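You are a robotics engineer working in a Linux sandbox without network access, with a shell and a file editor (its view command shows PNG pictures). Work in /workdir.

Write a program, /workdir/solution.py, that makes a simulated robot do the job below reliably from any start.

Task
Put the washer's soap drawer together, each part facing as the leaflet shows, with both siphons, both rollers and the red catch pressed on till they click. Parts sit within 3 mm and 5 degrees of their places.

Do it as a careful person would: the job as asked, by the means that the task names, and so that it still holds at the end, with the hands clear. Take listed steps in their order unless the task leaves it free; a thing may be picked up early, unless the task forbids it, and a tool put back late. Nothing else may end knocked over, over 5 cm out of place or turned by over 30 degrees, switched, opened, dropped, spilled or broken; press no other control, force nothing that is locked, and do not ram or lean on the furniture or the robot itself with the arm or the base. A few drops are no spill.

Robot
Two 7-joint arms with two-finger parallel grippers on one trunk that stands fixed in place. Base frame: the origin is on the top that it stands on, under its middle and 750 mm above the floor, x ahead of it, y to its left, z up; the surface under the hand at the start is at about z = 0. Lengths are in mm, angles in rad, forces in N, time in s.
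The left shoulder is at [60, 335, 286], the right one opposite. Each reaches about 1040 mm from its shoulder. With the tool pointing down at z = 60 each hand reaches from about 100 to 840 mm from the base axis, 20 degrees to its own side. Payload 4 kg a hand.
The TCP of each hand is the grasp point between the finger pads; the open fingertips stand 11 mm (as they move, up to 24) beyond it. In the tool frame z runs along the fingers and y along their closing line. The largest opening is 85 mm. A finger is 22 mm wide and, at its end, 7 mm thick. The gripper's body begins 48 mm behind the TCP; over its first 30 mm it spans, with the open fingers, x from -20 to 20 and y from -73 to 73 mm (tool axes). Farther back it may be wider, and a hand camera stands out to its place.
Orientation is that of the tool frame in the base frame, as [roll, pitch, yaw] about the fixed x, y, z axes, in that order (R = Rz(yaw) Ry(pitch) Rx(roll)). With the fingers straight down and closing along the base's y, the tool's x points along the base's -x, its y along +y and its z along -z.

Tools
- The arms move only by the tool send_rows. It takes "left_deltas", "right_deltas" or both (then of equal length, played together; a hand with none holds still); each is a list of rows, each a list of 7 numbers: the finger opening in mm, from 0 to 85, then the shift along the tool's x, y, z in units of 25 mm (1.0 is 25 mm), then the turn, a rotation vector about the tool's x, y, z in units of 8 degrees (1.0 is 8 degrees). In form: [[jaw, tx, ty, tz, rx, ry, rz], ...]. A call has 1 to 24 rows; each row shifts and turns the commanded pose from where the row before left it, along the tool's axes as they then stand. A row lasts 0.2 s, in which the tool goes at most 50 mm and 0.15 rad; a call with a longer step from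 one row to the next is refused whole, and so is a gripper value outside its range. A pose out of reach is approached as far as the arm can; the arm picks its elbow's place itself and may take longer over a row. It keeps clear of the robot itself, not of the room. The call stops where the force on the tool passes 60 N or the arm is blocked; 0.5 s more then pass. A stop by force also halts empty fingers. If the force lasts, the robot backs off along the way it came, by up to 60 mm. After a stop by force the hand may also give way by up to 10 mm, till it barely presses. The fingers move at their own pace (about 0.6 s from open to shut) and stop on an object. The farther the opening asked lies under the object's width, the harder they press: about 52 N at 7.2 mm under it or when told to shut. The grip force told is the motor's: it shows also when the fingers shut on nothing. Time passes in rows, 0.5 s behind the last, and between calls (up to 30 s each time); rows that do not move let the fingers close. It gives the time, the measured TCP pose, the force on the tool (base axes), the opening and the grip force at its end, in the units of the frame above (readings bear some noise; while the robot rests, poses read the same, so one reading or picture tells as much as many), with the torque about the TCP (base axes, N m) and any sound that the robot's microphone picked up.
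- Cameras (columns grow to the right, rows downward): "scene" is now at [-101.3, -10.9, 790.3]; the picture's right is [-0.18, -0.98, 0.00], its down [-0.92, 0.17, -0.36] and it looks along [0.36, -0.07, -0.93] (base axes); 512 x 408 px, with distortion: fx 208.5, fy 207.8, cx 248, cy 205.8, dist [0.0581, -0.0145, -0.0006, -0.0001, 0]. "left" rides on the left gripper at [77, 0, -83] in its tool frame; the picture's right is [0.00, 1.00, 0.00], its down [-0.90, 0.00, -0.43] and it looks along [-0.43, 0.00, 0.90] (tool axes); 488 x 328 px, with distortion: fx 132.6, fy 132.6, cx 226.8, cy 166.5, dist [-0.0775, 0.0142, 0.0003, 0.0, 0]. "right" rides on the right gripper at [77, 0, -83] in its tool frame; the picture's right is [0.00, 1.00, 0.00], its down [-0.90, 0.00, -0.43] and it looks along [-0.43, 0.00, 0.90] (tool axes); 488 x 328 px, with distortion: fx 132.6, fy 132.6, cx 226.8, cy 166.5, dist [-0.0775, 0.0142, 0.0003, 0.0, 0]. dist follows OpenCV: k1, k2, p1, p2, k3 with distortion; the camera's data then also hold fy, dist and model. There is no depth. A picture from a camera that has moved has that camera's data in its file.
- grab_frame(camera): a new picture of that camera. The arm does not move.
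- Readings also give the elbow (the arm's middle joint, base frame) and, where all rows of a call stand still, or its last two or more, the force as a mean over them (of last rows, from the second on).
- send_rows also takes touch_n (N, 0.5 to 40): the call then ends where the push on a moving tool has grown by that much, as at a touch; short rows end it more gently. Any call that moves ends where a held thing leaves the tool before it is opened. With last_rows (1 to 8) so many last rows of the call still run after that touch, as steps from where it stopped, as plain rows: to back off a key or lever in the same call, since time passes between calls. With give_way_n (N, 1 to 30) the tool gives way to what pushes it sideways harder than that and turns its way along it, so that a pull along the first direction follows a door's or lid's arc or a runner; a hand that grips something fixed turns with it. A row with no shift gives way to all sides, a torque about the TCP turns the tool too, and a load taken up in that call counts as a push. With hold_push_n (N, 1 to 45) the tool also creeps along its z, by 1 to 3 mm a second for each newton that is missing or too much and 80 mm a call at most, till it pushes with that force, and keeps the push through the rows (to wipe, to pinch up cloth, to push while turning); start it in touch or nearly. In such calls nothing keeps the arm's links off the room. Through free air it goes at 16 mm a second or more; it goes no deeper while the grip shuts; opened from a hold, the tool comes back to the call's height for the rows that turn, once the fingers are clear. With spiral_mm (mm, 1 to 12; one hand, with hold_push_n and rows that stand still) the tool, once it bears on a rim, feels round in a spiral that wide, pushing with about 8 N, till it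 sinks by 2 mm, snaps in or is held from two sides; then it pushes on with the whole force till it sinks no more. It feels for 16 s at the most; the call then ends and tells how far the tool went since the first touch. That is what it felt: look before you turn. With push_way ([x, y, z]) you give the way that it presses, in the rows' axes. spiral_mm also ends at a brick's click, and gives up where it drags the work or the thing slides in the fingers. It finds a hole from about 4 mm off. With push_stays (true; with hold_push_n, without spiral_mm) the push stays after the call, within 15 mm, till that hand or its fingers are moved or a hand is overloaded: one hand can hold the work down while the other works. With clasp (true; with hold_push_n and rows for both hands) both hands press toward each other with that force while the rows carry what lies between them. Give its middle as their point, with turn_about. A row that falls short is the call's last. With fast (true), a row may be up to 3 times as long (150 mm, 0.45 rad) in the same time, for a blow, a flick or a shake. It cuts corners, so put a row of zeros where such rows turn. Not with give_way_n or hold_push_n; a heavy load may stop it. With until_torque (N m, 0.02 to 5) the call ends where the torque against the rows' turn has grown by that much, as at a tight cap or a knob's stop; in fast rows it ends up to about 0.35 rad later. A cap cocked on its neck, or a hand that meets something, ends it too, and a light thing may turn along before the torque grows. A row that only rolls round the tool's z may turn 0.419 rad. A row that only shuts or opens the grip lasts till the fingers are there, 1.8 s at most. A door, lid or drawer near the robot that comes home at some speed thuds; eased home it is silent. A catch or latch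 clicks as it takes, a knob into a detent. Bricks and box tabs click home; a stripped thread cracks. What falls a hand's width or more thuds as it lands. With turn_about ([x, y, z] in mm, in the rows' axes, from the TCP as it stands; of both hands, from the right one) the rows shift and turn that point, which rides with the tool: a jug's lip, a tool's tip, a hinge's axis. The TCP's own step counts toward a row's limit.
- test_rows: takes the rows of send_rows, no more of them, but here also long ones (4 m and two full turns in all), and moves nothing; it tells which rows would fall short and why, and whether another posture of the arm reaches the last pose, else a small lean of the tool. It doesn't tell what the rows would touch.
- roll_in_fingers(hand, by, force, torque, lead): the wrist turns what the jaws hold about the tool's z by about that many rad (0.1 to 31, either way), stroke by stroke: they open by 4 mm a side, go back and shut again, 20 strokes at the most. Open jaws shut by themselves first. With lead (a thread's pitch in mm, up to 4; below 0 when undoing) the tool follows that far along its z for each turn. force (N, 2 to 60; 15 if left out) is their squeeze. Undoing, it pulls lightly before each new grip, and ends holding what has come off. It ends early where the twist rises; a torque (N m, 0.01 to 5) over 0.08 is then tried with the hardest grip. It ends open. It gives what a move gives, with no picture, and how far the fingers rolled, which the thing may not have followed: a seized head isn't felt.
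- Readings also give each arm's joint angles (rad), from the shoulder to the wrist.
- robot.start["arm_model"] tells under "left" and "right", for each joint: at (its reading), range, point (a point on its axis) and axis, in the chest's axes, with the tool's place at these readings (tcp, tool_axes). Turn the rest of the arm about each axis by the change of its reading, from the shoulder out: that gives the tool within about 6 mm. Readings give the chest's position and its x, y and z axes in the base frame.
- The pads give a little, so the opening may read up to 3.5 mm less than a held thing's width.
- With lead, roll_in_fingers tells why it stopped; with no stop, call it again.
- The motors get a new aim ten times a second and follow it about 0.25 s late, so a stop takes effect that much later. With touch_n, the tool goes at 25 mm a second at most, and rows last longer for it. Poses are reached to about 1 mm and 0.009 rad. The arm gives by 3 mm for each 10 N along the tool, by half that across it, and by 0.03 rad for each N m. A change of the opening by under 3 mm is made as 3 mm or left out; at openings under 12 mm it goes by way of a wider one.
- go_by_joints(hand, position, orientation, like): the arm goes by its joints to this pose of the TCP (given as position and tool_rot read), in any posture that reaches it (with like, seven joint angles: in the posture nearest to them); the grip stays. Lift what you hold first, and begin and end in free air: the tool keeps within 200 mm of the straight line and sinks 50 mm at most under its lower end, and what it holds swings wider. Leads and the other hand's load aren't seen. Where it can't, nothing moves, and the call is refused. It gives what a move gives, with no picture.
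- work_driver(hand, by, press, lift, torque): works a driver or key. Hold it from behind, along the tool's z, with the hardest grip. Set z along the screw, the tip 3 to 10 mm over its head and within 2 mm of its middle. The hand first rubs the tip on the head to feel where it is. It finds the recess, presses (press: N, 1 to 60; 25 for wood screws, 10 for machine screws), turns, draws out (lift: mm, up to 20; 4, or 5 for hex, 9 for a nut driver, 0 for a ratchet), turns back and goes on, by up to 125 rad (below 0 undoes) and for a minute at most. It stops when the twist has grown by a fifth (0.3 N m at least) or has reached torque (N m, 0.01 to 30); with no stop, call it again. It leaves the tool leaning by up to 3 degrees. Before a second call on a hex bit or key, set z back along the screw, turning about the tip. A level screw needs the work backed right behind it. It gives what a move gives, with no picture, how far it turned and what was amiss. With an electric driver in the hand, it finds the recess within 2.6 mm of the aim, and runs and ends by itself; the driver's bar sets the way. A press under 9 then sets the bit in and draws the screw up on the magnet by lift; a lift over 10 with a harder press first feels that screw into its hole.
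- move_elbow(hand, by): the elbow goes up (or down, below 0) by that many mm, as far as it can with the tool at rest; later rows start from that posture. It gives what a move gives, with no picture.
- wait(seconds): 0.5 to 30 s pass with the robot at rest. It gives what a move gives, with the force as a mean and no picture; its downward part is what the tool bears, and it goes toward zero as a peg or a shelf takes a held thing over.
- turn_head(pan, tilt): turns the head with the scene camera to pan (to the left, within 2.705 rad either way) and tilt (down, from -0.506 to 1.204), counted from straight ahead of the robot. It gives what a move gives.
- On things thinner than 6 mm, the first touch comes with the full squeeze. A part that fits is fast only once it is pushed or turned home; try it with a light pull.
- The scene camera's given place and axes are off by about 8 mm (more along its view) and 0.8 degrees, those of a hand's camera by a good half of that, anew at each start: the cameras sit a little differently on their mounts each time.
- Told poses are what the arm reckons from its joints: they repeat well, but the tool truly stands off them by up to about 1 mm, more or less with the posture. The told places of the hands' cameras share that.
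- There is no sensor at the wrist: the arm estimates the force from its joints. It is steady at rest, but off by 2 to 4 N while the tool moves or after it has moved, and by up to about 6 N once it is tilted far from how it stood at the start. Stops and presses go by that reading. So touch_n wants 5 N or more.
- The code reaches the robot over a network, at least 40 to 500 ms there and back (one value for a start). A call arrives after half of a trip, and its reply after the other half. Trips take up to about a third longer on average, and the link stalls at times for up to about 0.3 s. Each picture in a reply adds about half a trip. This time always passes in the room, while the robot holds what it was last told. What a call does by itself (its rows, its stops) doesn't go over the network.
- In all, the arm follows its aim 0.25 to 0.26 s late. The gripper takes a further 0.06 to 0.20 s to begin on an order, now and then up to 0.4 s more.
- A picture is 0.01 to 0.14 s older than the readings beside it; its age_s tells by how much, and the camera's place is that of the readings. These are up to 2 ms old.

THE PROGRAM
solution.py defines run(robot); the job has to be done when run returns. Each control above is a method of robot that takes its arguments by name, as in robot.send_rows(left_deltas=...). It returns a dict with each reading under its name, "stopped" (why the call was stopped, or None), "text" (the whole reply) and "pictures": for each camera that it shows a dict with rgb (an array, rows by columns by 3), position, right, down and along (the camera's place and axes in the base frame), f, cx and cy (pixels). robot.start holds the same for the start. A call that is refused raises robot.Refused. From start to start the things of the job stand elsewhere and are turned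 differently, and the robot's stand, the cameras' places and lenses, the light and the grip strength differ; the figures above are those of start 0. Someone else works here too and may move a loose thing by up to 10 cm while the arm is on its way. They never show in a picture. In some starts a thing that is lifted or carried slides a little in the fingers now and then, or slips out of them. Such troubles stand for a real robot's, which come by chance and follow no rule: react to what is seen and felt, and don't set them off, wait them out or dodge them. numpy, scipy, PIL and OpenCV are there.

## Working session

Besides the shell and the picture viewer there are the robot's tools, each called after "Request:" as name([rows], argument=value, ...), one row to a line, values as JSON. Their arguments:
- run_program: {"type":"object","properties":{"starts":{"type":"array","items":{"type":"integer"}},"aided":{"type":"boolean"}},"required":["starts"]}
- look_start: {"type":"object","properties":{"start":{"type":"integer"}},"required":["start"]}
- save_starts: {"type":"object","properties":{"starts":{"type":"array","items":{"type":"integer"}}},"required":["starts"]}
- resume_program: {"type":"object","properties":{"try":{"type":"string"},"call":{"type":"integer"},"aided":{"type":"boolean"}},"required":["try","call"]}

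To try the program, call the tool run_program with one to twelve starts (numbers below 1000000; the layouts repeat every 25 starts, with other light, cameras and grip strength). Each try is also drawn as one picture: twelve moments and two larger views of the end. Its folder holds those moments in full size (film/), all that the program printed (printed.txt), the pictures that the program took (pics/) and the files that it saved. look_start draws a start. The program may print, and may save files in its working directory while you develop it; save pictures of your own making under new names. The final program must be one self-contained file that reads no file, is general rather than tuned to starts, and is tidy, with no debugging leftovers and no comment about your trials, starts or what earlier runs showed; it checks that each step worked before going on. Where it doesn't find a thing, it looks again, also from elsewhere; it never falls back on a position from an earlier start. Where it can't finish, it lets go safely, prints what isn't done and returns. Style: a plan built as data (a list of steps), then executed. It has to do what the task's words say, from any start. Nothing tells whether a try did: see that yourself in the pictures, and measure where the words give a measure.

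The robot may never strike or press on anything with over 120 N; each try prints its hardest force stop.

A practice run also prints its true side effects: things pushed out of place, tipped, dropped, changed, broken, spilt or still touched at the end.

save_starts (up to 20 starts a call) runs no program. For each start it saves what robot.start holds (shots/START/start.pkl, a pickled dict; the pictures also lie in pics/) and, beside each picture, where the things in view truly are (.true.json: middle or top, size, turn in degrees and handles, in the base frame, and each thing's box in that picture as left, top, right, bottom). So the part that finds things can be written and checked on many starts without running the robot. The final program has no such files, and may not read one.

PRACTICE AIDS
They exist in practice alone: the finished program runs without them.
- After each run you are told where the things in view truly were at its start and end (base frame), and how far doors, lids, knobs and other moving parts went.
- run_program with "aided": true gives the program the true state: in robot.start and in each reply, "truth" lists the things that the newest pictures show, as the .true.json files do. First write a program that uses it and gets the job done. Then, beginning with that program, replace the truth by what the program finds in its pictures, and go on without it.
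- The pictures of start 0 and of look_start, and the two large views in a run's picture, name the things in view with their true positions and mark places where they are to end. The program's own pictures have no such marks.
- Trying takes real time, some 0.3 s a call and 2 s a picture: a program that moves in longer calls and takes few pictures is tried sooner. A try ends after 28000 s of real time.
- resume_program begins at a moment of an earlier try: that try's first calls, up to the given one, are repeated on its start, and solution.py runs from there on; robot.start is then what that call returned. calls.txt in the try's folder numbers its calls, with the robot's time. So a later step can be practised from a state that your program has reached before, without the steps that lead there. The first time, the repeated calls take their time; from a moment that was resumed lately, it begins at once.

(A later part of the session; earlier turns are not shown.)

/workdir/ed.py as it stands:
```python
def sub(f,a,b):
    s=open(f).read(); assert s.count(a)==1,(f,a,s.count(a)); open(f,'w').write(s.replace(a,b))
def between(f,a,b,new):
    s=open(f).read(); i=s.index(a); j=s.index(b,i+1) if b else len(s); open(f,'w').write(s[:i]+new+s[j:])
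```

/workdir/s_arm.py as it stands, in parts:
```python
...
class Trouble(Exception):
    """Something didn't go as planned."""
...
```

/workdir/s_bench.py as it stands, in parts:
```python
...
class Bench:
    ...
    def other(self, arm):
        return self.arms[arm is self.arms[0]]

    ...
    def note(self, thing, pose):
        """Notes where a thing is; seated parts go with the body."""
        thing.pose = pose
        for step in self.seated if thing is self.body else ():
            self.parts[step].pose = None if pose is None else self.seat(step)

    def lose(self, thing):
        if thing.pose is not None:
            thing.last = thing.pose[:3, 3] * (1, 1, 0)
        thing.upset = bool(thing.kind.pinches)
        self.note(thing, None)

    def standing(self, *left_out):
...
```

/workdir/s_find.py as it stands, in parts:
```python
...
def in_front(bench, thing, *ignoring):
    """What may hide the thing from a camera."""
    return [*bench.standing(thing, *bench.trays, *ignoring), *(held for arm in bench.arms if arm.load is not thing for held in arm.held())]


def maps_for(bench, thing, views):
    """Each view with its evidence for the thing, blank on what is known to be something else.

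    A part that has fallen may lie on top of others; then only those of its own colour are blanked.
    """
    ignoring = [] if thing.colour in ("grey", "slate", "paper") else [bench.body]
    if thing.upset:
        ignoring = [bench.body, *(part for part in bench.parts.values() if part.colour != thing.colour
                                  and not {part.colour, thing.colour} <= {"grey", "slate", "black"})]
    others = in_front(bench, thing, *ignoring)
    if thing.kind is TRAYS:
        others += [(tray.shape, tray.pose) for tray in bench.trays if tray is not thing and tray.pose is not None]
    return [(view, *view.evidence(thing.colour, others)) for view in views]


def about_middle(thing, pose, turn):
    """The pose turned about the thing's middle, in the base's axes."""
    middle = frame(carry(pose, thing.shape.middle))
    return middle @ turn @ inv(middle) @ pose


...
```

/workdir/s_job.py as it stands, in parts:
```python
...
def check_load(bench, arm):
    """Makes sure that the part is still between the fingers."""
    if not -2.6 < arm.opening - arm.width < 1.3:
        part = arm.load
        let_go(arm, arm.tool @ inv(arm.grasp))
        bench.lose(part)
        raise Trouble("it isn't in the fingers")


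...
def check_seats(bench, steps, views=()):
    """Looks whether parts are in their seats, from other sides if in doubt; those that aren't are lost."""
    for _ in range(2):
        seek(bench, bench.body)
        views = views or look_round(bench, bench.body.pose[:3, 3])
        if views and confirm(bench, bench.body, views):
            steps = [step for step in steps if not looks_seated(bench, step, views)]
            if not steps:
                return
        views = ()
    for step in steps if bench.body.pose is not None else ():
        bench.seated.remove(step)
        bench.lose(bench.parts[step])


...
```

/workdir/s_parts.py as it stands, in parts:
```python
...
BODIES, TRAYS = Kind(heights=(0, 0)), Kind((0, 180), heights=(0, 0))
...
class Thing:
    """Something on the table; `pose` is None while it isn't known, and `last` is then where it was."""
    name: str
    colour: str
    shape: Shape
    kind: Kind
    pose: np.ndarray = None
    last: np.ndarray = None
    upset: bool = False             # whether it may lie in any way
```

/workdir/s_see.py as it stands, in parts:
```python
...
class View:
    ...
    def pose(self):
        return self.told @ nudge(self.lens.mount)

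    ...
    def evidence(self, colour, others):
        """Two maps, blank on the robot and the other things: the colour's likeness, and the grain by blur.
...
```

```bash
cd /workdir; cat s_kin.py s_shape.py; cat dbg.py
```

```text
import collections
import contextlib
import functools
import itertools
import re
from dataclasses import dataclass

import cv2
import numpy as np
from scipy.spatial.transform import Rotation

HANDS = ("left", "right")
UP = np.array([0.0, 0.0, 1.0])


# ---------------------------------------------------------------- geometry

def frame(place=(0, 0, 0), turn=None):
    """A 4x4 pose from a position and a rotation matrix."""
    pose = np.eye(4)
    pose[:3, 3] = place
    if turn is not None:
        pose[:3, :3] = turn
    return pose


def turned(axis, degrees):
    return frame(turn=Rotation.from_euler(axis, degrees, degrees=True).as_matrix())


def flat(x, y, z, yaw):
    return frame((x, y, z)) @ turned("z", yaw)


def nudge(change):
    """The pose of a shift (mm) and a rotation vector (degrees)."""
    return frame(change[:3], cv2.Rodrigues(np.radians(np.asarray(change[3:], float)))[0])


def apart(a, b):
    """Shift and rotation vector that lead from pose a to pose b, in a's axes."""
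    step = inv(a) @ b
    return np.r_[step[:3, 3], Rotation.from_matrix(step[:3, :3]).as_rotvec(degrees=True)]


def inv(pose):
    return frame(-pose[:3, :3].T @ pose[:3, 3], pose[:3, :3].T)


def carry(pose, points):
    return np.asarray(points) @ pose[:3, :3].T + pose[:3, 3]


def raised(pose, height):
    return frame((0, 0, height)) @ pose


def yaw_of(pose):
    return np.degrees(np.arctan2(pose[1, 0], pose[0, 0]))


def lean_of(pose):
    return np.degrees(np.arccos(np.clip(pose[2, 2], -1, 1)))


def dot(a, b):
    return np.einsum("...i,...i->...", a, b)


def unit(vectors):
    return vectors / np.sqrt(dot(vectors, vectors) + 1e-20)[..., None]


POINTING_DOWN = turned("y", 180)


# ---------------------------------------------------------------- arm kinematics

class Chain:
    """Forward and inverse kinematics of one arm, for many postures at once."""

    def __init__(self, model, chest):
        self.at = np.array(model["at"])
        self.limits = np.array(model["range"])
        self.points = carry(chest, np.array(model["point"]))
        self.axes = unit(np.array(model["axis"])) @ chest[:3, :3].T
        self.tool = chest @ frame(model["tcp"], Rotation.from_matrix(np.array(model["tool_axes"]).T).as_matrix())
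        self.cross = np.array([np.cross(np.eye(3), axis) for axis in self.axes])

    def forward(self, joints):
        """Tool poses, joint places and joint axes for an array of postures."""
        change = np.atleast_2d(joints) - self.at
        turn = np.tile(np.eye(3), (len(change), 1, 1))
        shift = np.zeros((len(change), 3))
        points, axes = [], []
        for j, cross in enumerate(self.cross):
            points.append(turn @ self.points[j] + shift)
            axes.append(turn @ self.axes[j])
            angle = change[:, j, None, None]
            turn = turn @ (np.eye(3) + np.sin(angle) * cross + (1 - np.cos(angle)) * (cross @ cross))
            shift = points[-1] - turn @ self.points[j]
        tools = np.tile(np.eye(4), (len(change), 1, 1))
        tools[:, :3, :3] = turn @ self.tool[:3, :3]
        tools[:, :3, 3] = turn @ self.tool[:3, 3] + shift
        return tools, np.stack(points, 1), np.stack(axes, 1)

    def inverse(self, tools, swivel=0.0):
        """Elbow-up postures for tool poses, with the third joint at `swivel`; NaN where there is none."""
        tools = np.asarray(tools).reshape(-1, 4, 4)
        straight = self.forward(np.zeros(7))
        corner = straight[1][0]
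        upper, fore, hand = corner[3, 2] - corner[1, 2], corner[5, 2] - corner[3, 2], straight[0][0, 2, 3] - corner[5, 2]
        sense = straight[2][0, 0, 2]
        reach = tools[:, :3, 3] - hand * tools[:, :3, 2] - corner[1]
        span = np.linalg.norm(reach, axis=1)
        bend = np.arccos(np.clip((span ** 2 - upper ** 2 - fore ** 2) / (2 * upper * fore), -0.95, 0.995))
        azimuth = np.arctan2(reach[:, 1], reach[:, 0])
        joints = np.zeros((len(tools), 7))
        joints[:, 0] = sense * azimuth
        joints[:, 1] = np.arccos(reach[:, 2] / span) - np.arctan2(fore * np.sin(bend), upper + fore * np.cos(bend))
        joints[:, 3] = bend
        joints[:, 5] = np.pi - joints[:, 1] - bend
        joints[:, 6] = sense * (np.arctan2(tools[:, 1, 0], tools[:, 0, 0]) - azimuth)
        free = [0, 1, 3, 4, 5, 6]
        for k in range(14):
            joints[:, 2] = np.asarray(swivel) * min(1.0, k / 4)
            now, points, axes = self.forward(joints)
            miss = np.c_[(tools[:, :3, 3] - now[:, :3, 3]) / 300,
                         0.5 * np.cross(now[:, :3, :3], tools[:, :3, :3], axis=1).sum(2)]
            slopes = np.concatenate([np.cross(axes, now[:, None, :3, 3] - points) / 300, axes], 2)[:, free]
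            normal = slopes @ slopes.transpose(0, 2, 1) + 1e-4 * np.eye(6)
            joints[:, free] += np.clip(np.linalg.solve(normal, slopes @ miss[..., None])[..., 0], -0.4, 0.4)
        joints = (joints + np.pi) % (2 * np.pi) - np.pi
        joints[np.abs(miss).max(1) > 2e-3] = np.nan
        return joints

    def slack(self, joints):
        """How far (rad) each posture stays from the nearest end of a joint's range."""
        return np.nan_to_num(np.minimum(joints - self.limits[:, 0], self.limits[:, 1] - joints).min(-1), nan=-9)


# ---------------------------------------------------------------- shapes

class Shape:
    """A rigid thing made of boxes (x0, x1, y0, y1, z0, z1) and upright rods (x, y, radius, z0, z1).

    Walls are boxes whose top is lighter than their sides; bores are circles (x, y, radius, z, facing).
    """

    def __init__(self, boxes=(), rods=(), walls=(), bores=(), spacing=3.0):
        blocks = np.array([*walls, *boxes], float).reshape(-1, 3, 2)
        self.low, self.high = blocks.min(2), blocks.max(2)
        self.rods = np.array(rods, float).reshape(-1, 5)
        self.spacing = spacing
        rows = [row for k in range(len(blocks)) for row in self._box_edges(k, k < len(walls))]
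        for x, y, radius, z0, z1 in self.rods:
            rows += self._ring(x, y, radius, z0, -1, z1 - z0) + self._ring(x, y, radius, z1, 1, z1 - z0)
        rows = np.array(rows)
        point, side, cap = rows[:, :3], 0.2 * rows[:, 6:9], 0.2 * rows[:, 9:12]
        buried = np.any([self.gap(point + step) < 0 for step in (side + cap, side - cap, cap - side)], 0)
        holes = [row for x, y, radius, z, facing in bores for row in self._ring(x, y, radius, z, facing, 99)]
        self.edges = np.array([*rows[~buried], *holes])
        self.points = self.edges[:, :3]
        self.middle = (self.points.min(0) + self.points.max(0)) / 2
        self.radius = np.linalg.norm(self.points - self.middle, axis=1).max()

    def _box_edges(self, k, light_top):
        """Rows of: point, direction, the two faces' normals, those faces' widths, light-top flag."""
        low, size, axes = self.low[k], self.high[k] - self.low[k], np.eye(3)
        for along, u, v in ((0, 1, 2), (1, 0, 2), (2, 0, 1)):
            count = max(1, round(size[along] / self.spacing))
            for a, b, i in np.ndindex(2, 2, count):
                point = low + size * ((i + 0.5) / count * axes[along] + a * axes[u] + b * axes[v])
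                yield np.r_[point, axes[along], (2 * a - 1) * axes[u], (2 * b - 1) * axes[v],
                            size[v], size[u], light_top and v == 2 and b]

    def _ring(self, x, y, radius, z, facing, height):
        angles = np.linspace(0, 2 * np.pi, max(8, round(9 * radius / self.spacing)), endpoint=False)
        return [np.r_[x + radius * c, y + radius * s, z, -s, c, 0, c, s, 0, 0, 0, facing, height, 2 * radius, 0]
                for c, s in zip(np.cos(angles), np.sin(angles))]

    def open_edges(self):
        """The rows of `edges` that show from at least two of six places round about.

        A plain rod also has lines along its side, without a second face.
        """
        eyes = self.middle + 4 * self.radius * np.r_[np.eye(3), -np.eye(3)] + 0.7 * self.radius * UP
        rows = list(self.edges[np.sum([~self.hides(self.points, eye) for eye in eyes], 0) > 1])
        angles = np.linspace(0, 2 * np.pi, 16, endpoint=False)
        for x, y, radius, z0, z1 in () if len(self.low) else self.rods:
            rows += [np.r_[x + radius * c, y + radius * s, z, UP, c, s, np.zeros(7)]
                     for c, s in zip(np.cos(angles), np.sin(angles)) for z in np.arange(z0 + 1, z1, self.spacing)]
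        return np.array(rows)

    def skin(self):
        """Points spread over the surface, and their outward normals, each as long as its share of the area."""
        pitch, rows, axes = 1 + self.radius / 9, [], np.eye(3)
        for low, size in zip(self.low, self.high - self.low):
            for w, u, v in ((0, 1, 2), (1, 0, 2), (2, 0, 1)):
                m, n = np.ceil(size[[u, v]] / pitch).astype(int)
                rows += [np.r_[low + size * (far * axes[w] + (i + 0.5) / m * axes[u] + (j + 0.5) / n * axes[v]),
                               (2 * far - 1) * axes[w] * size[u] * size[v] / (m * n)]
                         for far, i, j in np.ndindex(2, m, n)]
        for x, y, radius, z0, z1 in self.rods:
            m, n = np.ceil(np.array([2 * np.pi * radius, z1 - z0]) / pitch).astype(int)
            for angle in np.arange(m) * 2 * np.pi / m:
                out = radius * np.array([np.cos(angle), np.sin(angle), 0])
                rows += [np.r_[out + (x, y, z0 + (j + 0.5) / n * (z1 - z0)), out * 2 * np.pi * (z1 - z0) / (m * n)]
                         for j in range(n)]
                rows += [np.r_[share * out + (x, y, z), facing * UP * share / 1.2 * np.pi * radius ** 2 / m]
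                         for share in (0.4, 0.8) for z, facing in ((z0, -1), (z1, 1))]
        rows = np.array(rows)
        rows = rows[self.gap(rows[:, :3] + 0.2 * unit(rows[:, 3:])) > 0]
        return rows[:, :3], rows[:, 3:]

    def gap(self, points):
        """Distance of points from the surface, below 0 inside."""
        points = points[..., None, :]
        over = np.maximum(self.low - points, points - self.high)
        x, y, radius, z0, z1 = self.rods.T
        rod = np.stack([np.hypot(points[..., 0] - x, points[..., 1] - y) - radius,
                        np.maximum(z0 - points[..., 2], points[..., 2] - z1)], -1)
        gaps = [np.linalg.norm(np.maximum(part, 0), axis=-1) + np.minimum(part.max(-1), 0) for part in (over, rod)]
        return np.concatenate(gaps, -1).min(-1)

    def hides(self, points, eye, grow=-0.1):
        """Whether the shape lies between each point and the eye."""
        ray = eye - points
        ray = np.where(np.abs(ray) < 1e-6, 1e-6, ray)
        enter, leave = np.zeros((len(points), 1)), np.ones((len(points), 1))
        for axis in range(3):
            a = (self.low[:, axis] - grow - points[:, axis, None]) / ray[:, axis, None]
            b = (self.high[:, axis] + grow - points[:, axis, None]) / ray[:, axis, None]
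            enter, leave = np.maximum(enter, np.minimum(a, b)), np.minimum(leave, np.maximum(a, b))
        hidden = (leave > enter).any(1)
        for x, y, radius, z0, z1 in self.rods:
            offset = points[:, :2] - (x, y)
            square, half = (ray[:, :2] ** 2).sum(1), (offset * ray[:, :2]).sum(1)
            root = np.sqrt(np.maximum(half ** 2 - square * ((offset ** 2).sum(1) - (radius + grow) ** 2), 0))
            a, b = (z0 - grow - points[:, 2]) / ray[:, 2], (z1 + grow - points[:, 2]) / ray[:, 2]
            enter = np.maximum(np.maximum((-half - root) / square, np.minimum(a, b)), 0)
            hidden |= np.minimum(np.minimum((root - half) / square, np.maximum(a, b)), 1) > enter
        return hidden

    def outline(self, eye, focal):
        """Edge points that show from the eye: places, directions, outward normals and kinds.

        The kind is 1 on a contour, 0 on a crease, and 2 more at the light top of a wall.
        """
        edges = self.edges
        ray = eye - self.points
        scale = focal / (ray ** 2).sum(1)
        side, cap = (ray * edges[:, 6:9]).sum(1), (ray * edges[:, 9:12]).sum(1)
        side_px, cap_px = side * scale * edges[:, 12], cap * scale * edges[:, 13]
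        contour = (side > 0) != (cap > 0)
        crease = (side_px > 3) & (cap_px > np.where(edges[:, 14] > 0, 1.2, 3))
        keep = contour | crease
        outward = np.where((side > 0)[:, None] & contour[:, None], edges[:, 9:12], edges[:, 6:9])
        rows = [np.c_[edges[:, :6], outward, contour + 2 * edges[:, 14]][keep]]
        for x, y, radius, z0, z1 in self.rods:
            toward = eye[:2] - (x, y)
            if np.hypot(*toward) > 1.2 * radius:
                heights = np.arange(z0 + 1, z1, self.spacing / 1.5)
                for sign in (1, -1):
                    angle = np.arctan2(toward[1], toward[0]) + sign * np.arccos(radius / np.hypot(*toward))
                    c, s = np.cos(angle), np.sin(angle)
                    rows.append(np.array([[x + radius * c, y + radius * s, z, 0, 0, 1, c, s, 0, 1] for z in heights]))
        rows = np.concatenate(rows)
        rows = rows[~self.hides(rows[:, :3], eye)]
        return rows[:, :3], rows[:, 3:6], rows[:, 6:9], rows[:, 9].astype(int)


def foot_of(shape, pose):
    return carry(pose, shape.points)[:, 2].min()


def fence(x0, x1, y0, y1, thick, z0, z1):
    return [(x0, x0 + thick, y0, y1, z0, z1), (x1 - thick, x1, y0, y1, z0, z1),
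            (x0, x1, y0, y0 + thick, z0, z1), (x0, x1, y1 - thick, y1, z0, z1)]


def gate_shape(width):
    return Shape([(-width / 2, width / 2, -2, 2, 0, 55), (-13, 13, -2, 2, 55, 75)])


def tip_reach(opening):
    """How far the fingertips stand beyond the TCP."""
    return 24 - 13 * (opening / 85) ** 2.5


@functools.lru_cache(maxsize=None)
def hand_shape(opening):
    """Fingers, links, gripper body and camera in the tool frame, for a whole number of mm of opening."""
    half, tip = opening / 2, tip_reach(opening)
    finger = [(11, half, half + 7, 37.5, 0), (8, half + 7, half + 14, 42, 14), (14, half, half + 22, 58, 37),
              (20, max(4, half - 14), half + 20, 90, 52), (12, half + 14, half + 36, 80, 42),
              (12, half + 14, 50 + half / 2, 80, 58)]
    boxes = [(-wide, wide, side * inner, side * outer, tip - back, tip - front)
             for wide, inner, outer, back, front in finger for side in (1, -1)]
    boxes += [(-20, 20, -64 - opening / 9, 64 + opening / 9, -78, -48), (-38, 38, -42, 42, -150, -78)]
    return Shape(boxes, spacing=8)


CAMERA_HOUSING = Shape([(45, 100, -50, 50, -120, -66)], spacing=20)
TRUNK = Shape(rods=[(0, 0, 48, 0, 60), (0, 0, 42, 60, 900)], spacing=25)
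ARM_BASES = Shape(rods=[(60, 330, 50, 0, 340), (60, -330, 50, 0, 340)], spacing=25)

# The drawer's frame: origin under the middle of its box, y toward the rear, where the rollers go.
BODY = Shape(
    walls=[*fence(-90, 90, -110, 110, 3, 0, 60), (-22, -19, -110, 110, 0, 60), (33, 36, -110, 110, 0, 60),
           (-19, 33, -1.5, 1.5, 0, 60), *fence(-15.8, 15.8, 113.1, 132.8, 2.1, 0, 60)],
    boxes=[(-90, 90, -110, 110, 0, 4), (-80, -56, 110, 140, 0, 46), (56, 80, 110, 140, 0, 46),
           (-78, -58, -132, -110, 0, 10), (58, 78, -132, -110, 0, 10)],
    rods=[(7, 54.25, 6, 3, 35), (7, -54.25, 4.7, 3, 35), (-68, 127, 3, 46, 57.5), (68, 127, 3, 46, 57.5),
          (-68, -122, 4, 10, 49), (68, -122, 4, 10, 49)],
    spacing=5)
WIDE_SIPHON, NARROW_SIPHON = (Shape(rods=[(0, 0, 9.4, 0, 40)], bores=[(0, 0, bore, 0, -1)]) for bore in (6.3, 5))
COVER = Shape([(-25.5, 25.5, -52, -43.2, 0, 4), (-25.5, 25.5, -20.2, 52, 0, 4), (-25.5, -15.9, -52, 52, 0, 4),
               (15.9, 25.5, -52, 52, 0, 4), (-5.8, 5.8, -12.8, 12.8, 4, 20)])
WIDE_GATE, NARROW_GATE = gate_shape(64), gate_shape(50)
ROLLER = Shape(rods=[(0, 0, 12, 0, 14)], bores=[(0, 0, 3.3, 14, 1), (0, 0, 3.3, 0, -1)], spacing=2.5)
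CATCH = Shape([(-12, 12, -6, 6, 0, 30), (-9.2, 9.2, -21.6, -6, 25.5, 29.5)], spacing=2)
PANEL = Shape([(-105, 105, -28.7, -11.3, 0, 74)], [(x, 0, 8, 9, 50.3) for x in (-68, 68)],
              bores=[(x, 0, 4.3, 50.3, 1) for x in (-68, 68)], spacing=4)
FLOOR = 4
TRAY = Shape([(-100, 100, -130, 130, 0, FLOOR), *fence(-100, 100, -130, 130, 3, 0, 12)], spacing=6)
LEAFLET = Shape([(-210, 210, -3, 0, 0, 328)], spacing=10)
LEAFLET_LEAN = turned("x", -36)
WALL_BEHIND_LEAFLET = 195


import pickle, time, traceback
np.set_printoptions(suppress=True, precision=2, linewidth=200)
OFF={'soap drawer body':(0,4,30),'release catch':(0,-8,15),'drawer front panel':(0,-10.5,37),'glide roller':(0,0,7),'siphon':(0,0,20),'cover':(0,0,10),'gate':(0,0,37.5)}
NM={'left roller':'glide roller','right roller':'glide roller','front panel':'drawer front panel','drawer body':'soap drawer body','leaflet':'soap drawer leaflet'}
def tp(t):
    if 'leaflet' in t['name']: return flat(*t['centre'][:2],0,t['yaw'])@frame((0,-96.5,0))@LEAFLET_LEAN
    o=[v for k,v in OFF.items() if k in t['name']]
    o=o[0] if o else (0,0,t['centre'][2])
    return flat(*t['centre'],t['yaw'])@frame(-np.array(o,float))
def P(p): return np.r_[p[:3,3],yaw_of(p),lean_of(p)].round(1)
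G=dict(n=0,calls=0,truth={},t=0,bench=None,ids=[]); LOG=open('log.txt','w')
def log(*a): print(f"[{G['t']:.0f} c{G['calls']}]",*a,file=LOG,flush=True)
_print=print
def print(*a,**k):
    _print(*a,**k)
    if 'file' not in k: log('PRINT',*a)
REL={}
def watch(r,arm=None):
    ts=r.get('truth') or []; body=[t for t in ts if t['name']=='soap drawer body']
    for t in ts:
        if body and 'tilt' in t and 'centre' in t and 'roller' not in t['name']: REL[t['name']]=(inv(tp(body[0]))@tp(t),t['tilt'])
    for t in r.get('truth') or []:
        if 'tilt' not in t or 'centre' not in t: continue
        n=t['name']; c=np.array(t['centre'])
        if n=='glide roller':
            two=[u for u in r['truth'] if u['name']==n]
            if len(two)==2: n+=str([id(u) for u in two].index(id(t)))
            else:
                ks=[k for k in G['truth'] if k.startswith(n)]
                n=min(ks,key=lambda k:np.linalg.norm(G['truth'][k]['centre']-c)) if ks else n+'0'
        old=G['truth'].get(n); G['truth'][n]=t
        held=[a for a in G['bench'].arms if a.load and NM.get(a.load.name,a.load.name)==t['name'] and np.linalg.norm(c-a.tool[:3,3])<90]
        if not held and old and 'roller' not in n and (np.abs(old['centre']-c).max()>7 or abs(old['tilt']-t['tilt'])>4) and not any(s.name==n or NM.get(s.name)==n for s in G['bench'].seated):
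            log('  ~~MOVED',n,old['centre'],old['yaw'],old['tilt'],'->',t['centre'],t['yaw'],t['tilt'],t['foot_top_z'])
def err(thing,pose):
    n=NM.get(thing.name,thing.name); ts=[t for k,t in G['truth'].items() if n in k]
    if not ts or pose is None: return ''
    t=min(ts,key=lambda t:np.linalg.norm(tp(t)[:3,3]-pose[:3,3])); e=apart(tp(t),pose)
    sym={1:360,2:180}.get(len(thing.kind.alike),1e-3); e[5]=(yaw_of(pose)-t['yaw']+sym/2)%sym-sym/2
    mid=np.linalg.norm(carry(pose,thing.shape.middle)-t['centre'])
    return f"err {e.round(1)} tilt {t['tilt']}"+(' <<<<' if thing.kind not in (LEAFLETS,) and (np.linalg.norm(e[:3])>5 if t['tilt']<2 else mid>6 and thing.kind not in(CATCHES,PANELS)) else '')
_look=look
def look(bench,arm,picture=None):
    G['bench']=bench; truth=arm.robot.start.get('truth')
    if picture is None:
        r=_call(arm,arm.robot.grab_frame,camera=arm.name); picture=r['pictures'][arm.name]; truth=r.get('truth'); G['calls']+=1
        if 'heard' in r['text']: log('  LOOK',r['text'][:200])
    watch({'truth':truth}); v=_look(bench,arm,picture); v.n=G['n']
    if arm.load and truth:
        ts=[t for t in truth if NM.get(arm.load.name,arm.load.name) in t['name']]
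        if ts:
            t=min(ts,key=lambda t:np.linalg.norm(t['centre']-arm.tool[:3,3])); o=[x for k,x in OFF.items() if k in t['name']][0]
            log('inhand',arm.load.name,(np.array(t['centre'])-carry(arm.tool@inv(arm.grasp),np.array(o,float))).round(1),'tilt',t['tilt'])
    pickle.dump(dict(picture=picture,hand=arm.name,tool=arm.tool,opening=arm.opening,mount=arm.lens.mount.copy(),table=arm.lens.table,limbs=v.limbs,truth=truth,t=G['t'],load=arm.load and arm.load.name,grasp=arm.grasp,
        known={t.name+str(i):t.pose for i,t in enumerate([bench.body,bench.leaflet,*bench.trays,*bench.parts.values()])}),open(f"snap_{G['n']:03d}.pkl",'wb')); G['n']+=1
    return v
_call=Arm.call
def call(self,control,**a):
    G['calls']+=1
    try: r=_call(self,control,**a)
    except Exception as e: log('  REFUSED',repr(e)[:200]); raise
    G['t']=r['time_s']
    ex=[l[:160] for l in r['text'].split('\n') if l and not l.startswith(('left_','right_','chest','head p','time','right joints','left joints','stops so'))]
    ex=[l.replace('the force on the tool changed by as much as was asked','TOUCH') for l in ex]
    opt={k:v for k,v in a.items() if 'deltas' not in k and k not in('hand','position','orientation','like','push_way')}
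    log(f"   {self.name[0]}{'J' if 'like' in a else ''} {opt or ''} at {self.read('position')} F {self.read('contact_force')} w {self.opening} g {self.read('grip_force')} {ex or ''}")
    return r
Arm.call=call
_conv=convincing
def convincing(thing,pose,support,maps):
    ok=_conv(thing,pose,support,maps); c,l,s=(x[0] for x in agreement(thing.shape,pose[None],maps))
    who=traceback.extract_stack()[-2].name
    log(f"{who} {thing.name} {'ok' if ok else 'NO'} v{[m[0].n for m in maps][-3:]} sup {support:.2f} col {c/max(s,.01):.2f} lin {l/max(s,.01):.2f} shown {s:.2f} {P(pose)} {err(thing,pose)}")
    return ok
_ls=looks_seated
def looks_seated(bench,step,views):
    ok=_ls(bench,step,views); seat,others=bench.seat(step),in_front(bench,bench.parts[step])
    sh=sum(len(v.trace(step.shape,seat,others)[0]) for v in views)/max(1,sum(len(v.trace(step.shape,seat)[0]) for v in views))
    log(f"seatcheck {step.name} {'ok' if ok else 'NO'} v{[v.n for v in views]} shown {sh:.2f} s0 {fit(step.shape,seat,views,SEATED,(1.5,1.5),others)[1]:.2f} {err(bench.parts[step],seat)}")
    return ok
def wrap(name,after=None):
    f=globals()[name]
    def g(*a,**k):
        log('>>',name,*[x.name for x in a if hasattr(x,'name')]); r=f(*a,**k)
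        if after: after(r,*a)
        return r
    globals()[name]=g
wrap('calibrate',lambda r,b,arm: log('calib',arm.name,len(r),arm.lens.mount,arm.lens.table,err(b.body,b.body.pose)))
_take=take
def take(bench,part,g):
    log('>> take',part.name,g.arm.name,'TURN' if part.upset else '',f"w{g.width}+{g.opening-g.width:.0f} cost {g.cost:.1f} tilt {180-lean_of(g.tool):.0f} from",P(part.pose)); _take(bench,part,g)
wrap('size_up',lambda r,b,p: log('sized',p.name,'upset' if p.upset else 'usual',None if p.pose is None else P(p.pose)))
for n_ in ('insert','set_down','press','look_round','check_seats','put_aside'): wrap(n_)
_run=run
def run(robot):
    t0=time.time()
    try: _run(robot)
    except Exception: log(traceback.format_exc()); print(traceback.format_exc()[-700:])
    b=G['bench']; arm=b.arms[0]
    for a in b.arms: look(b,a)
    T=G['truth']
    if T:
        body=tp(T['soap drawer body']); bad=[]
        for st in PLAN:
            ts=[t for k,t in T.items() if NM.get(st.name,st.name) in k]
            es=[np.r_[apart(frame(st.seat),REL[t['name']][0] if 'siphon' in st.name else inv(body)@tp(t)),t['tilt']] for t in ts]; e=min(es,key=lambda e:np.linalg.norm(e[:3])); log('FINAL',st.name,e.round(1))
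            yaw=abs((e[5]+90)%180-90) if len(st.kind.alike)==2 else abs(e[5])*(len(st.kind.alike)==1)
            if np.linalg.norm(e[:3])>2.9 or e[6]>4 or yaw>4 or (st.kind.clicks and abs(e[2])>.4): bad.append(st.name+(' flipped' if e[6]>176 and np.linalg.norm(e[:3])<.9 else ''))
        print('TRUTH BAD' if bad else 'TRUTH OK',bad)
    print(f"sim {G['t']:.0f}s real {time.time()-t0:.0f}s")
```

```bash
cd /workdir; mkdir -p bak6; cp s_*.py dbg.py bak6/; cat ov.py fk.py f4.py hook_common.py hook_toss.py; ls runs | tail -8
```

```text
exec(''.join(open(f).read() for f in ('s_kin.py','s_shape.py','s_see.py','s_parts.py','s_arm.py','s_bench.py','s_find.py','s_job.py')))
import tools,glob,pickle,json,time
np.set_printoptions(suppress=True,precision=2,linewidth=170)
OFF={'soap drawer body':(0,4,30),'release catch':(0,-8,15),'drawer front panel':(0,-10.5,37),'glide roller':(0,0,7),'siphon':(0,0,20),'cover':(0,0,10),'gate':(0,0,37.5)}
NM={'left roller':'glide roller','right roller':'glide roller','front panel':'drawer front panel','drawer body':'soap drawer body','leaflet':'soap drawer leaflet'}
def tp(t):
    if 'leaflet' in t['name']: return flat(*t['centre'][:2],0,t['yaw'])@frame((0,-96.5,0))@LEAFLET_LEAN
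    o=[v for k,v in OFF.items() if k in t['name']]
    o=o[0] if o else (0,0,t['centre'][2])
    return flat(*t['centre'],t['yaw'])@frame(-np.array(o,float))
def P(p): return np.r_[p[:3,3],yaw_of(p),lean_of(p)]
def snap(run,i,mount=None,lens=None):
    d=pickle.load(open(f'runs/{run}/snap_{i:03d}.pkl','rb')); L=lens or Lens()
    if lens is None: L.mount=d['mount'] if mount is None else mount; L.table=d.get('table',L.table)
    v=View(d['picture'],L,d['tool'],d['opening'],d.get('limbs',[])); v.d=d; return v
def draw(v,items=(),s=2,crop=None,txt='',gain=1,raw=()):
    im=cv2.resize(np.clip(v.rgb[:,:,::-1]*gain,0,255).astype(np.uint8),None,fx=s,fy=s,interpolation=cv2.INTER_CUBIC)
    pts=[v.trace(sh,p)[1] for sh,p in items]
    for sh,p in raw:
        c=carry(inv(v.pose)@p,sh.points); pts.append(v.pixels(c[c[:,2]>15]))
    for q in pts:
        for x,y in (q+.5)*s-.5: cv2.circle(im,(int(round(x)),int(round(y))),0 if s<3 else 1,(0,255,0),-1)
    if crop: im=im[crop[1]*s:crop[3]*s,crop[0]*s:crop[2]*s].copy()
    cv2.putText(im,txt,(5,20),0,.6,(0,255,255),2); return im
def around(v,p,r=45):
    x,y=v.project(np.asarray(p,float)); x=int(np.clip(x,r,488-r)); y=int(np.clip(y,r,328-r)); return (x-r,y-r,x+r,y+r)
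from ov import *
import dev
class FakeRobot:
    class Refused(Exception): pass
    def __init__(s,start): s.start=start
def bench_at(run,i):
    s=int(run.split('start')[1]); b=Bench(FakeRobot(dev.start(s%25))); v=snap(run,i)
    for t,p in zip([b.body,b.leaflet,*b.trays,*b.parts.values()],v.d['known'].values()): t.pose=p
    return b,v
from fell import *
import sys,ov
part=int(sys.argv[1]); pat=sys.argv[2] if len(sys.argv)>2 else ''
last={}
_c=ov.convincing
def conv(thing,pose,support,maps):
    ok=_c(thing,pose,support,maps); c,l,s=(x[0] for x in agreement(thing.shape,pose[None],maps)); last.update(pose=pose,s=support,c=c/max(s,.01),l=l/max(s,.01),ok=ok); return ok
ov.convincing=conv
SKIP=[('5',n) for n in('wide gate','right roller','release catch','front panel')]
for k,c in enumerate([c for c in cases() if re.search(pat,c[0][9:]+' '+c[1]) and (c[0][9:],c[1]) not in SKIP]):
    if k%2!=part: continue
    line=f"{c[0][9:]:>2} {c[1][:14]:14} t{c[6]:3d} z{c[5][2]:3.0f}"; pose=None; bad=False; t0=time.time()
    for which in('far','near'):
        r=setup(c,which)
        if r is None: continue
        bench,step,thing,views,t=r; thing.pose=pose; thing.upset=True
        if 'roller' in c[1]:
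            o=[u for u in views[0].d['truth'] if 'roller' in u['name'] and np.linalg.norm(u['centre']-c[5])>9]
            for p in bench.parts.values():
                if p is not thing and 'roller' in p.name and p.pose is None and o: p.pose=tp(o[0])
        if pose is not None: confirm(bench,thing,views)
        re_=thing.pose is None
        if re_: locate(bench,thing,views)
        pose=thing.pose; q=last['pose']; d=np.linalg.norm(carry(q,thing.shape.middle)-t['centre']); dt=abs(lean_of(q)-t['tilt'])
        if 'roller' in c[1]: dt=min(dt,abs(lean_of(q)-180+t['tilt']))
        line+=f" | {'L' if re_ else 'c'} {'ok' if last['ok'] else 'NO'} d{d:5.1f} dt{dt:4.0f} s{last['s']:.2f} c{last['c']:5.2f} l{last['l']:.2f}"
        bad=d>3 or dt>4 or not last['ok']
    print(line,f"{time.time()-t0:.0f}s",'<<<' if bad else '',flush=True)


def toss(bench,arm,step,rng,f=None):
    _,tool=bench.best_stance(arm,step.kind,bench.seat(step),arm.grasp,arm.width,bench.standing())
    goal=overhead(tool); j0=arm.joints; j1=arm.chain.inverse(goal)[0]; f=rng.uniform(0.05,0.9) if f is None else f
    mid=arm.chain.forward(j0+(j1-j0)*f)[0][0]; nxt=arm.chain.forward(j0+(j1-j0)*(f+.1))[0][0]
    d=unit((nxt-mid)[:3,3]*(1,1,0)); mid=frame(-45*d)@mid; mid[2,3]=185
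    bench.travel(arm,mid,[frame(90*d)@mid])
    s=(arm.tool[:3,:3].T@d*28/25).tolist()
    arm.send([[0,*s,0,0,0]]+[[arm.width+5,*s,0,0,0]]*2); arm.jaw=arm.width+5; arm.aim=arm.tool
    arm.send(arm.still(5)); log('TOSSED',step.name,round(f,2))
def true_of(bench,arm,step):
    look(bench,arm); n=NM.get(step.name,step.name); ts=[t for k,t in G['truth'].items() if n in k]
    if 'roller' in n:
        o=[p.pose[:3,3] for s,p in bench.parts.items() if 'roller' in s.name and s is not step and p.pose is not None]
        ts=sorted(ts,key=lambda t:-np.linalg.norm(t['centre']-o[0])) if o else ts
    return ts[0]

_insert=insert; TOSSED=set()
def insert(bench,step,arm):
    if step.name not in TOSSED and any(w in step.name for w in WHICH):
        TOSSED.add(step.name); rng=np.random.default_rng(int(abs(bench.body.pose[0,3])*1000)+len(TOSSED))
        toss(bench,arm,step,rng,rng.uniform(0.05,0.7)); arm.grip(0); raise Trouble('TOSSED')
    return _insert(bench,step,arm)
024_start11
024_start12
024_start3
024_start5
024_start6
024_start8
025_start0
025_start11
```

```bash
cd /workdir; grep -E "narrow gate" runs/025_start0/log.txt | cut -c1-190 | head -40; echo; grep -E "narrow gate" runs/025_start11/log.txt | cut -c1-190 | head -24
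```

```text
[130 c30] locate narrow gate ok v[4, 6, 8] sup 0.60 col 0.92 lin 0.21 shown 0.87 [435.5 277.3   4.   76.4   0. ] err [-1.2 -0.7 -0.5 -0.  -0.  -3.6] tilt 0
[229 c54] confirm narrow gate ok v[19, 20, 21] sup 0.75 col 0.46 lin 0.52 shown 0.48 [434.9 277.7   4.   73.7   0. ] err [-1.5 -1.4 -0.5 -0.  -0.  -6.3] tilt 0
[365 c82] confirm narrow gate ok v[25, 26, 27] sup 0.70 col 0.35 lin 0.83 shown 0.27 [434.7 276.6   4.   74.    0. ] err [-0.4 -1.4 -0.5  0.   0.  -6. ] tilt 0
[456 c105] confirm narrow gate NO v[28, 29, 30] sup 0.53 col 0.27 lin 0.66 shown 0.37 [435.3 276.2   4.   73.2   0. ] err [-0.  -0.7 -0.5 -0.   0.  -6.8] tilt 0
[456 c105] locate narrow gate NO v[28, 29, 30] sup 0.64 col 0.57 lin 0.68 shown 0.99 [ 368.2 -138.7    4.    77.     0. ] err [420.2   5.3  -0.5   0.    0.   -3. ] tilt 0 <<<<
[584 c159] locate narrow gate NO v[41, 42, 43] sup 0.79 col 0.66 lin 0.65 shown 0.75 [ 136.2 -151.9    4.    72.7    0. ] err [ 473.5 -220.9   -0.5   -0.    -0.    -7.3] tilt 0 <<<<
[625 c165] locate narrow gate ok v[44, 45, 46] sup 0.80 col 0.95 lin 0.76 shown 0.47 [434.3 280.5   7.6 -99.3   5.4] err [-4.1 -2.5  3.1 -2.1  4.9  0.7] tilt 0 <<<<
[1262 c397] >> size_up narrow gate
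[1292 c403] locate narrow gate NO v[96, 97, 98] sup 0.65 col 1.18 lin 0.36 shown 1.00 [435.2 276.2   4.   79.    0. ] err [-0.2  0.1 -0.5 -0.   0.  -1. ] tilt 0
[1292 c403] sized narrow gate upset None
[1324 c409] locate narrow gate NO v[99, 100, 101] sup 0.65 col 1.14 lin 0.31 shown 1.00 [436.  276.1   4.   79.1   0. ] err [-0.3  1.  -0.5  0.  -0.  -0.9] tilt 0
[1357 c415] locate narrow gate NO v[102, 103, 104] sup 0.79 col 1.17 lin 0.20 shown 1.00 [438.4 276.1   5.   79.7   3.1] err [-0.6  3.3  0.5  0.3 -4.8 -0.3] tilt 0
[1389 c421] locate narrow gate NO v[105, 106, 107] sup 0.62 col 1.20 lin 0.52 shown 0.67 [434.9 276.3   4.   78.5   0. ] err [-0.2 -0.1 -0.5  0.  -0.  -1.5] tilt 0
[1422 c427] locate narrow gate NO v[108, 109, 110] sup 0.63 col 0.80 lin 0.54 shown 0.47 [436.7 267.5   4.   83.2   0. ] err [ 8.1  3.1 -0.5 -0.   0.   3.2] tilt 0 <<<<
[1454 c433] locate narrow gate NO v[111, 112, 113] sup 0.68 col 0.73 lin 0.48 shown 1.00 [ 373.2 -105.6    4.  -110.6    0. ] err [386.6   5.4  -0.5  -0.   -0.  -10.6] tilt 0 <<<<
[1487 c439] locate narrow gate ok v[114, 115, 116] sup 0.83 col 0.59 lin 0.71 shown 1.00 [ 233.6 -224.5    4.   -17.7    0. ] err [ 527.8 -111.4   -0.5    0.    -0.    82.3] tilt 0 <<<<
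[1487 c439] >> size_up narrow gate
[1522 c445] locate narrow gate NO v[117, 118, 119] sup 0.59 col 0.71 lin 0.60 shown 1.00 [ 147.3 -195.6    4.   -16.9    0. ] err [ 514.4 -201.5   -0.5    0.     0.    83.1] tilt 0 <<<<
[1522 c445] sized narrow gate upset None
[1558 c451] locate narrow gate NO v[120, 121, 122] sup 0.56 col 0.65 lin 0.56 shown 1.00 [ 150.4 -196.2    4.   -12.4    0. ] err [ 514.4 -198.3   -0.5    0.    -0.    87.6] tilt 0 <<<<
[1593 c457] locate narrow gate ok v[123, 124, 125] sup 0.82 col 0.62 lin 0.72 shown 0.99 [ 206.3 -215.8    4.   -17.5    0. ] err [ 524.1 -139.8   -0.5   -0.    -0.    82.5] tilt 0 <<<<
[1593 c457] >> size_up narrow gate
[1628 c463] locate narrow gate NO v[126, 127, 128] sup 0.70 col 0.64 lin 0.47 shown 1.00 [ 304.2 -246.3    4.   -18.6    0. ] err [537.1 -38.1  -0.5   0.    0.   81.4] tilt 0 <<<<
[1628 c463] sized narrow gate upset None
[1663 c469] locate narrow gate NO v[129, 130, 131] sup 0.77 col 0.54 lin 0.47 shown 1.00 [ 176.8 -205.5    4.   162.     0. ] err [ 519.  -170.7   -0.5   -0.     0.    82. ] tilt 0 <<<<
[1697 c475] locate narrow gate ok v[132, 133, 134] sup 0.82 col 0.61 lin 0.72 shown 0.99 [ 204.8 -215.3    4.   162.4    0. ] err [ 523.8 -141.4   -0.5    0.     0.    82.4] tilt 0 <<<<
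[1697 c475] >> size_up narrow gate
[1732 c481] locate narrow gate NO v[135, 136, 137] sup 0.55 col 0.73 lin 0.47 shown 1.00 [ 144.7 -193.8    4.   -12.5    0. ] err [ 513.1 -204.3   -0.5   -0.     0.    87.5] tilt 0 <<<<
[1732 c481] sized narrow gate upset None
[1767 c487] locate narrow gate NO v[138, 139, 140] sup 0.71 col 0.63 lin 0.45 shown 1.00 [ 305.2 -246.5    4.   161.3    0. ] err [537.1 -37.1  -0.5  -0.   -0.   81.3] tilt 0 <<<<
[1801 c493] locate narrow gate ok v[141, 142, 143] sup 0.86 col 0.61 lin 0.72 shown 0.99 [ 205.3 -215.5    4.   -17.8    0. ] err [ 523.9 -140.9   -0.5   -0.    -0.    82.2] tilt 0 <<<<
[1801 c493] >> size_up narrow gate
[1836 c499] locate narrow gate NO v[144, 145, 146] sup 0.68 col 0.62 lin 0.43 shown 1.00 [ 303.5 -245.8    4.   -18.3    0. ] err [536.7 -38.8  -0.5   0.   -0.   81.7] tilt 0 <<<<
[1836 c499] sized narrow gate upset None
[1836 c499] PRINT narrow gate: no grasp suits its seat
[1873 c507] locate narrow gate NO v[147, 148, 149] sup 0.64 col 0.88 lin 0.42 shown 0.98 [ 368.3 -129.3   62.1 -106.9   92.5] err [410.8   4.7  57.6  92.   -8.9  -6.9] tilt 0 <<<<
[1907 c513] locate narrow gate ok v[150, 151, 152] sup 0.84 col 0.62 lin 0.72 shown 0.99 [ 206.5 -215.8    4.   -17.4    0. ] err [ 524.  -139.6   -0.5   -0.     0.    82.6] tilt 0 <<<<
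[1907 c513] >> size_up narrow gate
[1942 c519] locate narrow gate NO v[153, 154, 155] sup 0.71 col 0.64 lin 0.43 shown 1.00 [ 304.5 -246.1    4.   -18.2    0. ] err [536.9 -37.8  -0.5   0.   -0.   81.8] tilt 0 <<<<
[1942 c519] sized narrow gate upset None

[126 c31] locate narrow gate ok v[4, 6, 8] sup 0.68 col 0.86 lin 0.17 shown 0.80 [483.5 276.1   4.  -91.8   0. ] err [-0.1 -0.5 -0.5 -0.  -0.  -2.8] tilt 0
[214 c55] confirm narrow gate ok v[19, 20, 21] sup 0.72 col 0.78 lin 0.42 shown 0.45 [483.  275.6   4.  -90.3   0. ] err [ 0.4 -1.  -0.5  0.   0.  -1.3] tilt 0
[250 c61] confirm narrow gate ok v[22, 23, 24] sup 0.63 col 0.78 lin 0.53 shown 0.27 [481.9 275.1   4.  -92.1   0. ] err [ 0.9 -2.1 -0.5 -0.  -0.  -3.1] tilt 0
[322 c80] confirm narrow gate ok v[25, 26, 27] sup 0.78 col 0.63 lin 0.52 shown 0.50 [481.9 275.8   4.  -93.5   0. ] err [ 0.1 -2.1 -0.5 -0.  -0.  -4.5] tilt 0
[410 c102] confirm narrow gate ok v[28, 29, 30] sup 0.82 col 0.71 lin 0.47 shown 0.58 [482.7 274.7   4.  -89.5   0. ] err [ 1.3 -1.4 -0.5 -0.  -0.  -0.5] tilt 0
[533 c153] confirm narrow gate ok v[41, 42, 43] sup 0.71 col 0.85 lin 0.36 shown 0.68 [482.8 275.2   4.  -89.4   0. ] err [ 0.8 -1.2 -0.5  0.   0.  -0.4] tilt 0
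[569 c159] confirm narrow gate ok v[44, 45, 46] sup 0.73 col 0.76 lin 0.30 shown 0.81 [480.8 275.1   4.  -89.3   0. ] err [ 0.8 -3.2 -0.5  0.  -0.  -0.3] tilt 0
[660 c183] confirm narrow gate ok v[47, 48, 49] sup 0.84 col 0.59 lin 0.49 shown 0.57 [482.8 275.1   4.  -89.6   0. ] err [ 0.9 -1.2 -0.5  0.  -0.  -0.6] tilt 0
[838 c227] confirm narrow gate ok v[53, 54, 55] sup 0.79 col 0.72 lin 0.42 shown 0.49 [482.9 274.8   4.  -89.8   0. ] err [ 1.2 -1.2 -0.5  0.  -0.  -0.8] tilt 0
[1031 c338] confirm narrow gate ok v[80, 81, 82] sup 0.73 col 0.50 lin 0.55 shown 0.64 [482.4 274.8   4.  -91.3   0. ] err [ 1.1 -1.6 -0.5  0.  -0.  -2.3] tilt 0
[1064 c344] confirm narrow gate ok v[83, 84, 85] sup 0.79 col 0.48 lin 0.54 shown 0.74 [483.  276.    4.  -89.1   0. ] err [-0.  -1.  -0.5  0.  -0.  -0.1] tilt 0
[1145 c366] confirm narrow gate ok v[86, 87, 88] sup 0.82 col 0.77 lin 0.49 shown 0.77 [482.7 275.1   4.  -88.9   0. ] err [ 0.9 -1.3 -0.5  0.  -0.   0.1] tilt 0
[1198 c392] >> take narrow gate left  w4+9 cost 0.0 tilt 0 from [482.7 275.1   4.  -88.9   0. ]
[1204 c396] confirm narrow gate ok v[96, 97] sup 0.74 col 1.13 lin 0.39 shown 1.00 [483.9 275.4   4.  -89.    0. ] err [ 0.6 -0.1 -0.5  0.   0.  -0. ] tilt 0
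[1207 c399] confirm narrow gate ok v[96, 97, 98] sup 0.81 col 1.08 lin 0.41 shown 1.00 [483.7 275.4   4.  -88.5   0. ] err [ 0.6 -0.3 -0.5  0.   0.   0.5] tilt 0
[1220 c406] TOSSED narrow gate 0.53
[1221 c407] PRINT narrow gate: TOSSED
[1234 c411]   ~~MOVED narrow gate [484.0, 276.0, 42.0] -89.0 0 -> [455.0, 4.0, 25.0] 164.0 52 [0.0, 50.0]
[1248 c415] locate narrow gate NO v[99, 100, 101] sup 0.71 col 0.76 lin 0.44 shown 1.00 [371.4 -87.9   4.    4.2   0. ] err [ 55.1 111.4  16.5   0.   -0.   20.2] tilt 52 <<<<
[1279 c422] locate narrow gate NO v[102, 103, 104] sup 0.76 col 0.68 lin 0.35 shown 1.00 [417.6 -43.8  10.2 -86.4   4.2] err [ 22.7  56.2  22.7   2.4   4.4 -70.4] tilt 52 <<<<
[1312 c428] locate narrow gate NO v[105, 106, 107] sup 0.55 col 0.82 lin 0.43 shown 1.00 [ 215.6 -188.    64.3   95.1   91.7] err [177.3 250.5  76.8  78.1 -55.7 -68.9] tilt 52 <<<<
[1346 c434] locate narrow gate NO v[108, 109, 110] sup 0.44 col 0.94 lin 0.43 shown 0.87 [465.6  35.3   2.   -4.3  90. ] err [  -1.5  -33.    14.5   12.4 -121.1   11.7] tilt 52 <<<<
[1377 c440] locate narrow gate NO v[111, 112, 113] sup 0.63 col 1.04 lin 0.60 shown 0.55 [463.7  30.5   2.  -16.8  90. ] err [ -1.1 -27.9  14.5   0.9 126.9  -0.8] tilt 52 <<<<
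[1409 c446] locate narrow gate NO v[114, 115, 116] sup 0.67 col 0.65 lin 0.44 shown 0.70 [437.  -81.6   0.  112.2   0. ] err [ -6.3  87.2  12.5  -0.   -0.  -51.8] tilt 52 <<<<
```

```bash
cd /workdir; cat > e1.py <<'EOF'
from ed import *
sub('s_bench.py','''    def lose(self, thing):
        if thing.pose is not None:
            thing.last = thing.pose[:3, 3] * (1, 1, 0)
        thing.upset = bool(thing.kind.pinches)
        self.note(thing, None)
''','''    def lose(self, thing, upset=False):
        """Forgets where a thing is; one that was dropped or bumped may be upset."""
        if thing.pose is not None:
            thing.last = thing.pose[:3, 3] * (1, 1, 0)
        thing.upset |= upset
        self.note(thing, None)
''')
sub('s_parts.py','''    upset: bool = False             # whether it may lie in any way''','''    upset: bool = False             # whether it may lie in any way
    looks: int = 0                  # how often the cameras have gone to look for it''')
sub('s_job.py','''        bench.lose(part)
        raise Trouble("it isn't in the fingers")''','''        bench.lose(part, upset=True)
        raise Trouble("it isn't in the fingers")''')
sub('s_job.py','''        bench.lose(part)
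        raise Trouble("something is in the way above it")''','''        bench.lose(part, upset=True)
        raise Trouble("something is in the way above it")''')
sub('s_job.py','''        bench.lose(part)
        raise Trouble("the fingers don't get round it")''','''        bench.lose(part, upset=True)
        raise Trouble("the fingers don't get round it")''')
sub('s_job.py','''        bench.lose(bench.parts[step])''','''        bench.lose(bench.parts[step], upset=True)''')
between('s_find.py','def maps_for','def about_middle','''def maps_for(bench, thing, views):
    """Each view with its evidence for the thing, blank on what is known to be something else.

    A part that has fallen may lie on top of others; then only those of a like colour are blanked.
    """
    if thing.upset:
        ignoring = [other for other in (bench.body, *bench.parts.values())
                    if other.colour != thing.colour and not {other.colour, thing.colour} <= DULL - {other is bench.body and "black"}]
    else:
        ignoring = [] if thing.colour in PALE else [bench.body]
    others = in_front(bench, thing, *ignoring)
    if thing.kind is TRAYS:
        others += [(tray.shape, tray.pose) for tray in bench.trays if tray is not thing and tray.pose is not None]
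    return [(view, *view.evidence(thing.colour, others)) for view in views]


''')
EOF
cat ed.py; grep -n "black" s_*.py
```

```text
def sub(f,a,b):
    s=open(f).read(); assert s.count(a)==1,(f,a,s.count(a)); open(f,'w').write(s.replace(a,b))
def between(f,a,b,new):
    s=open(f).read(); i=s.index(a); j=s.index(b,i+1) if b else len(s); open(f,'w').write(s[:i]+new+s[j:])
s_find.py:63:                                  and not {part.colour, thing.colour} <= {"grey", "slate", "black"})]
s_parts.py:98:    Step("left roller", "black", ROLLER, ROLLERS, (-68, 127, 46)),
s_parts.py:99:    Step("right roller", "black", ROLLER, ROLLERS, (68, 127, 46)),
s_see.py:12:    "black": ((-0.07, 0.25, -1.15), (0.09, 0.16, 0.35)),
```

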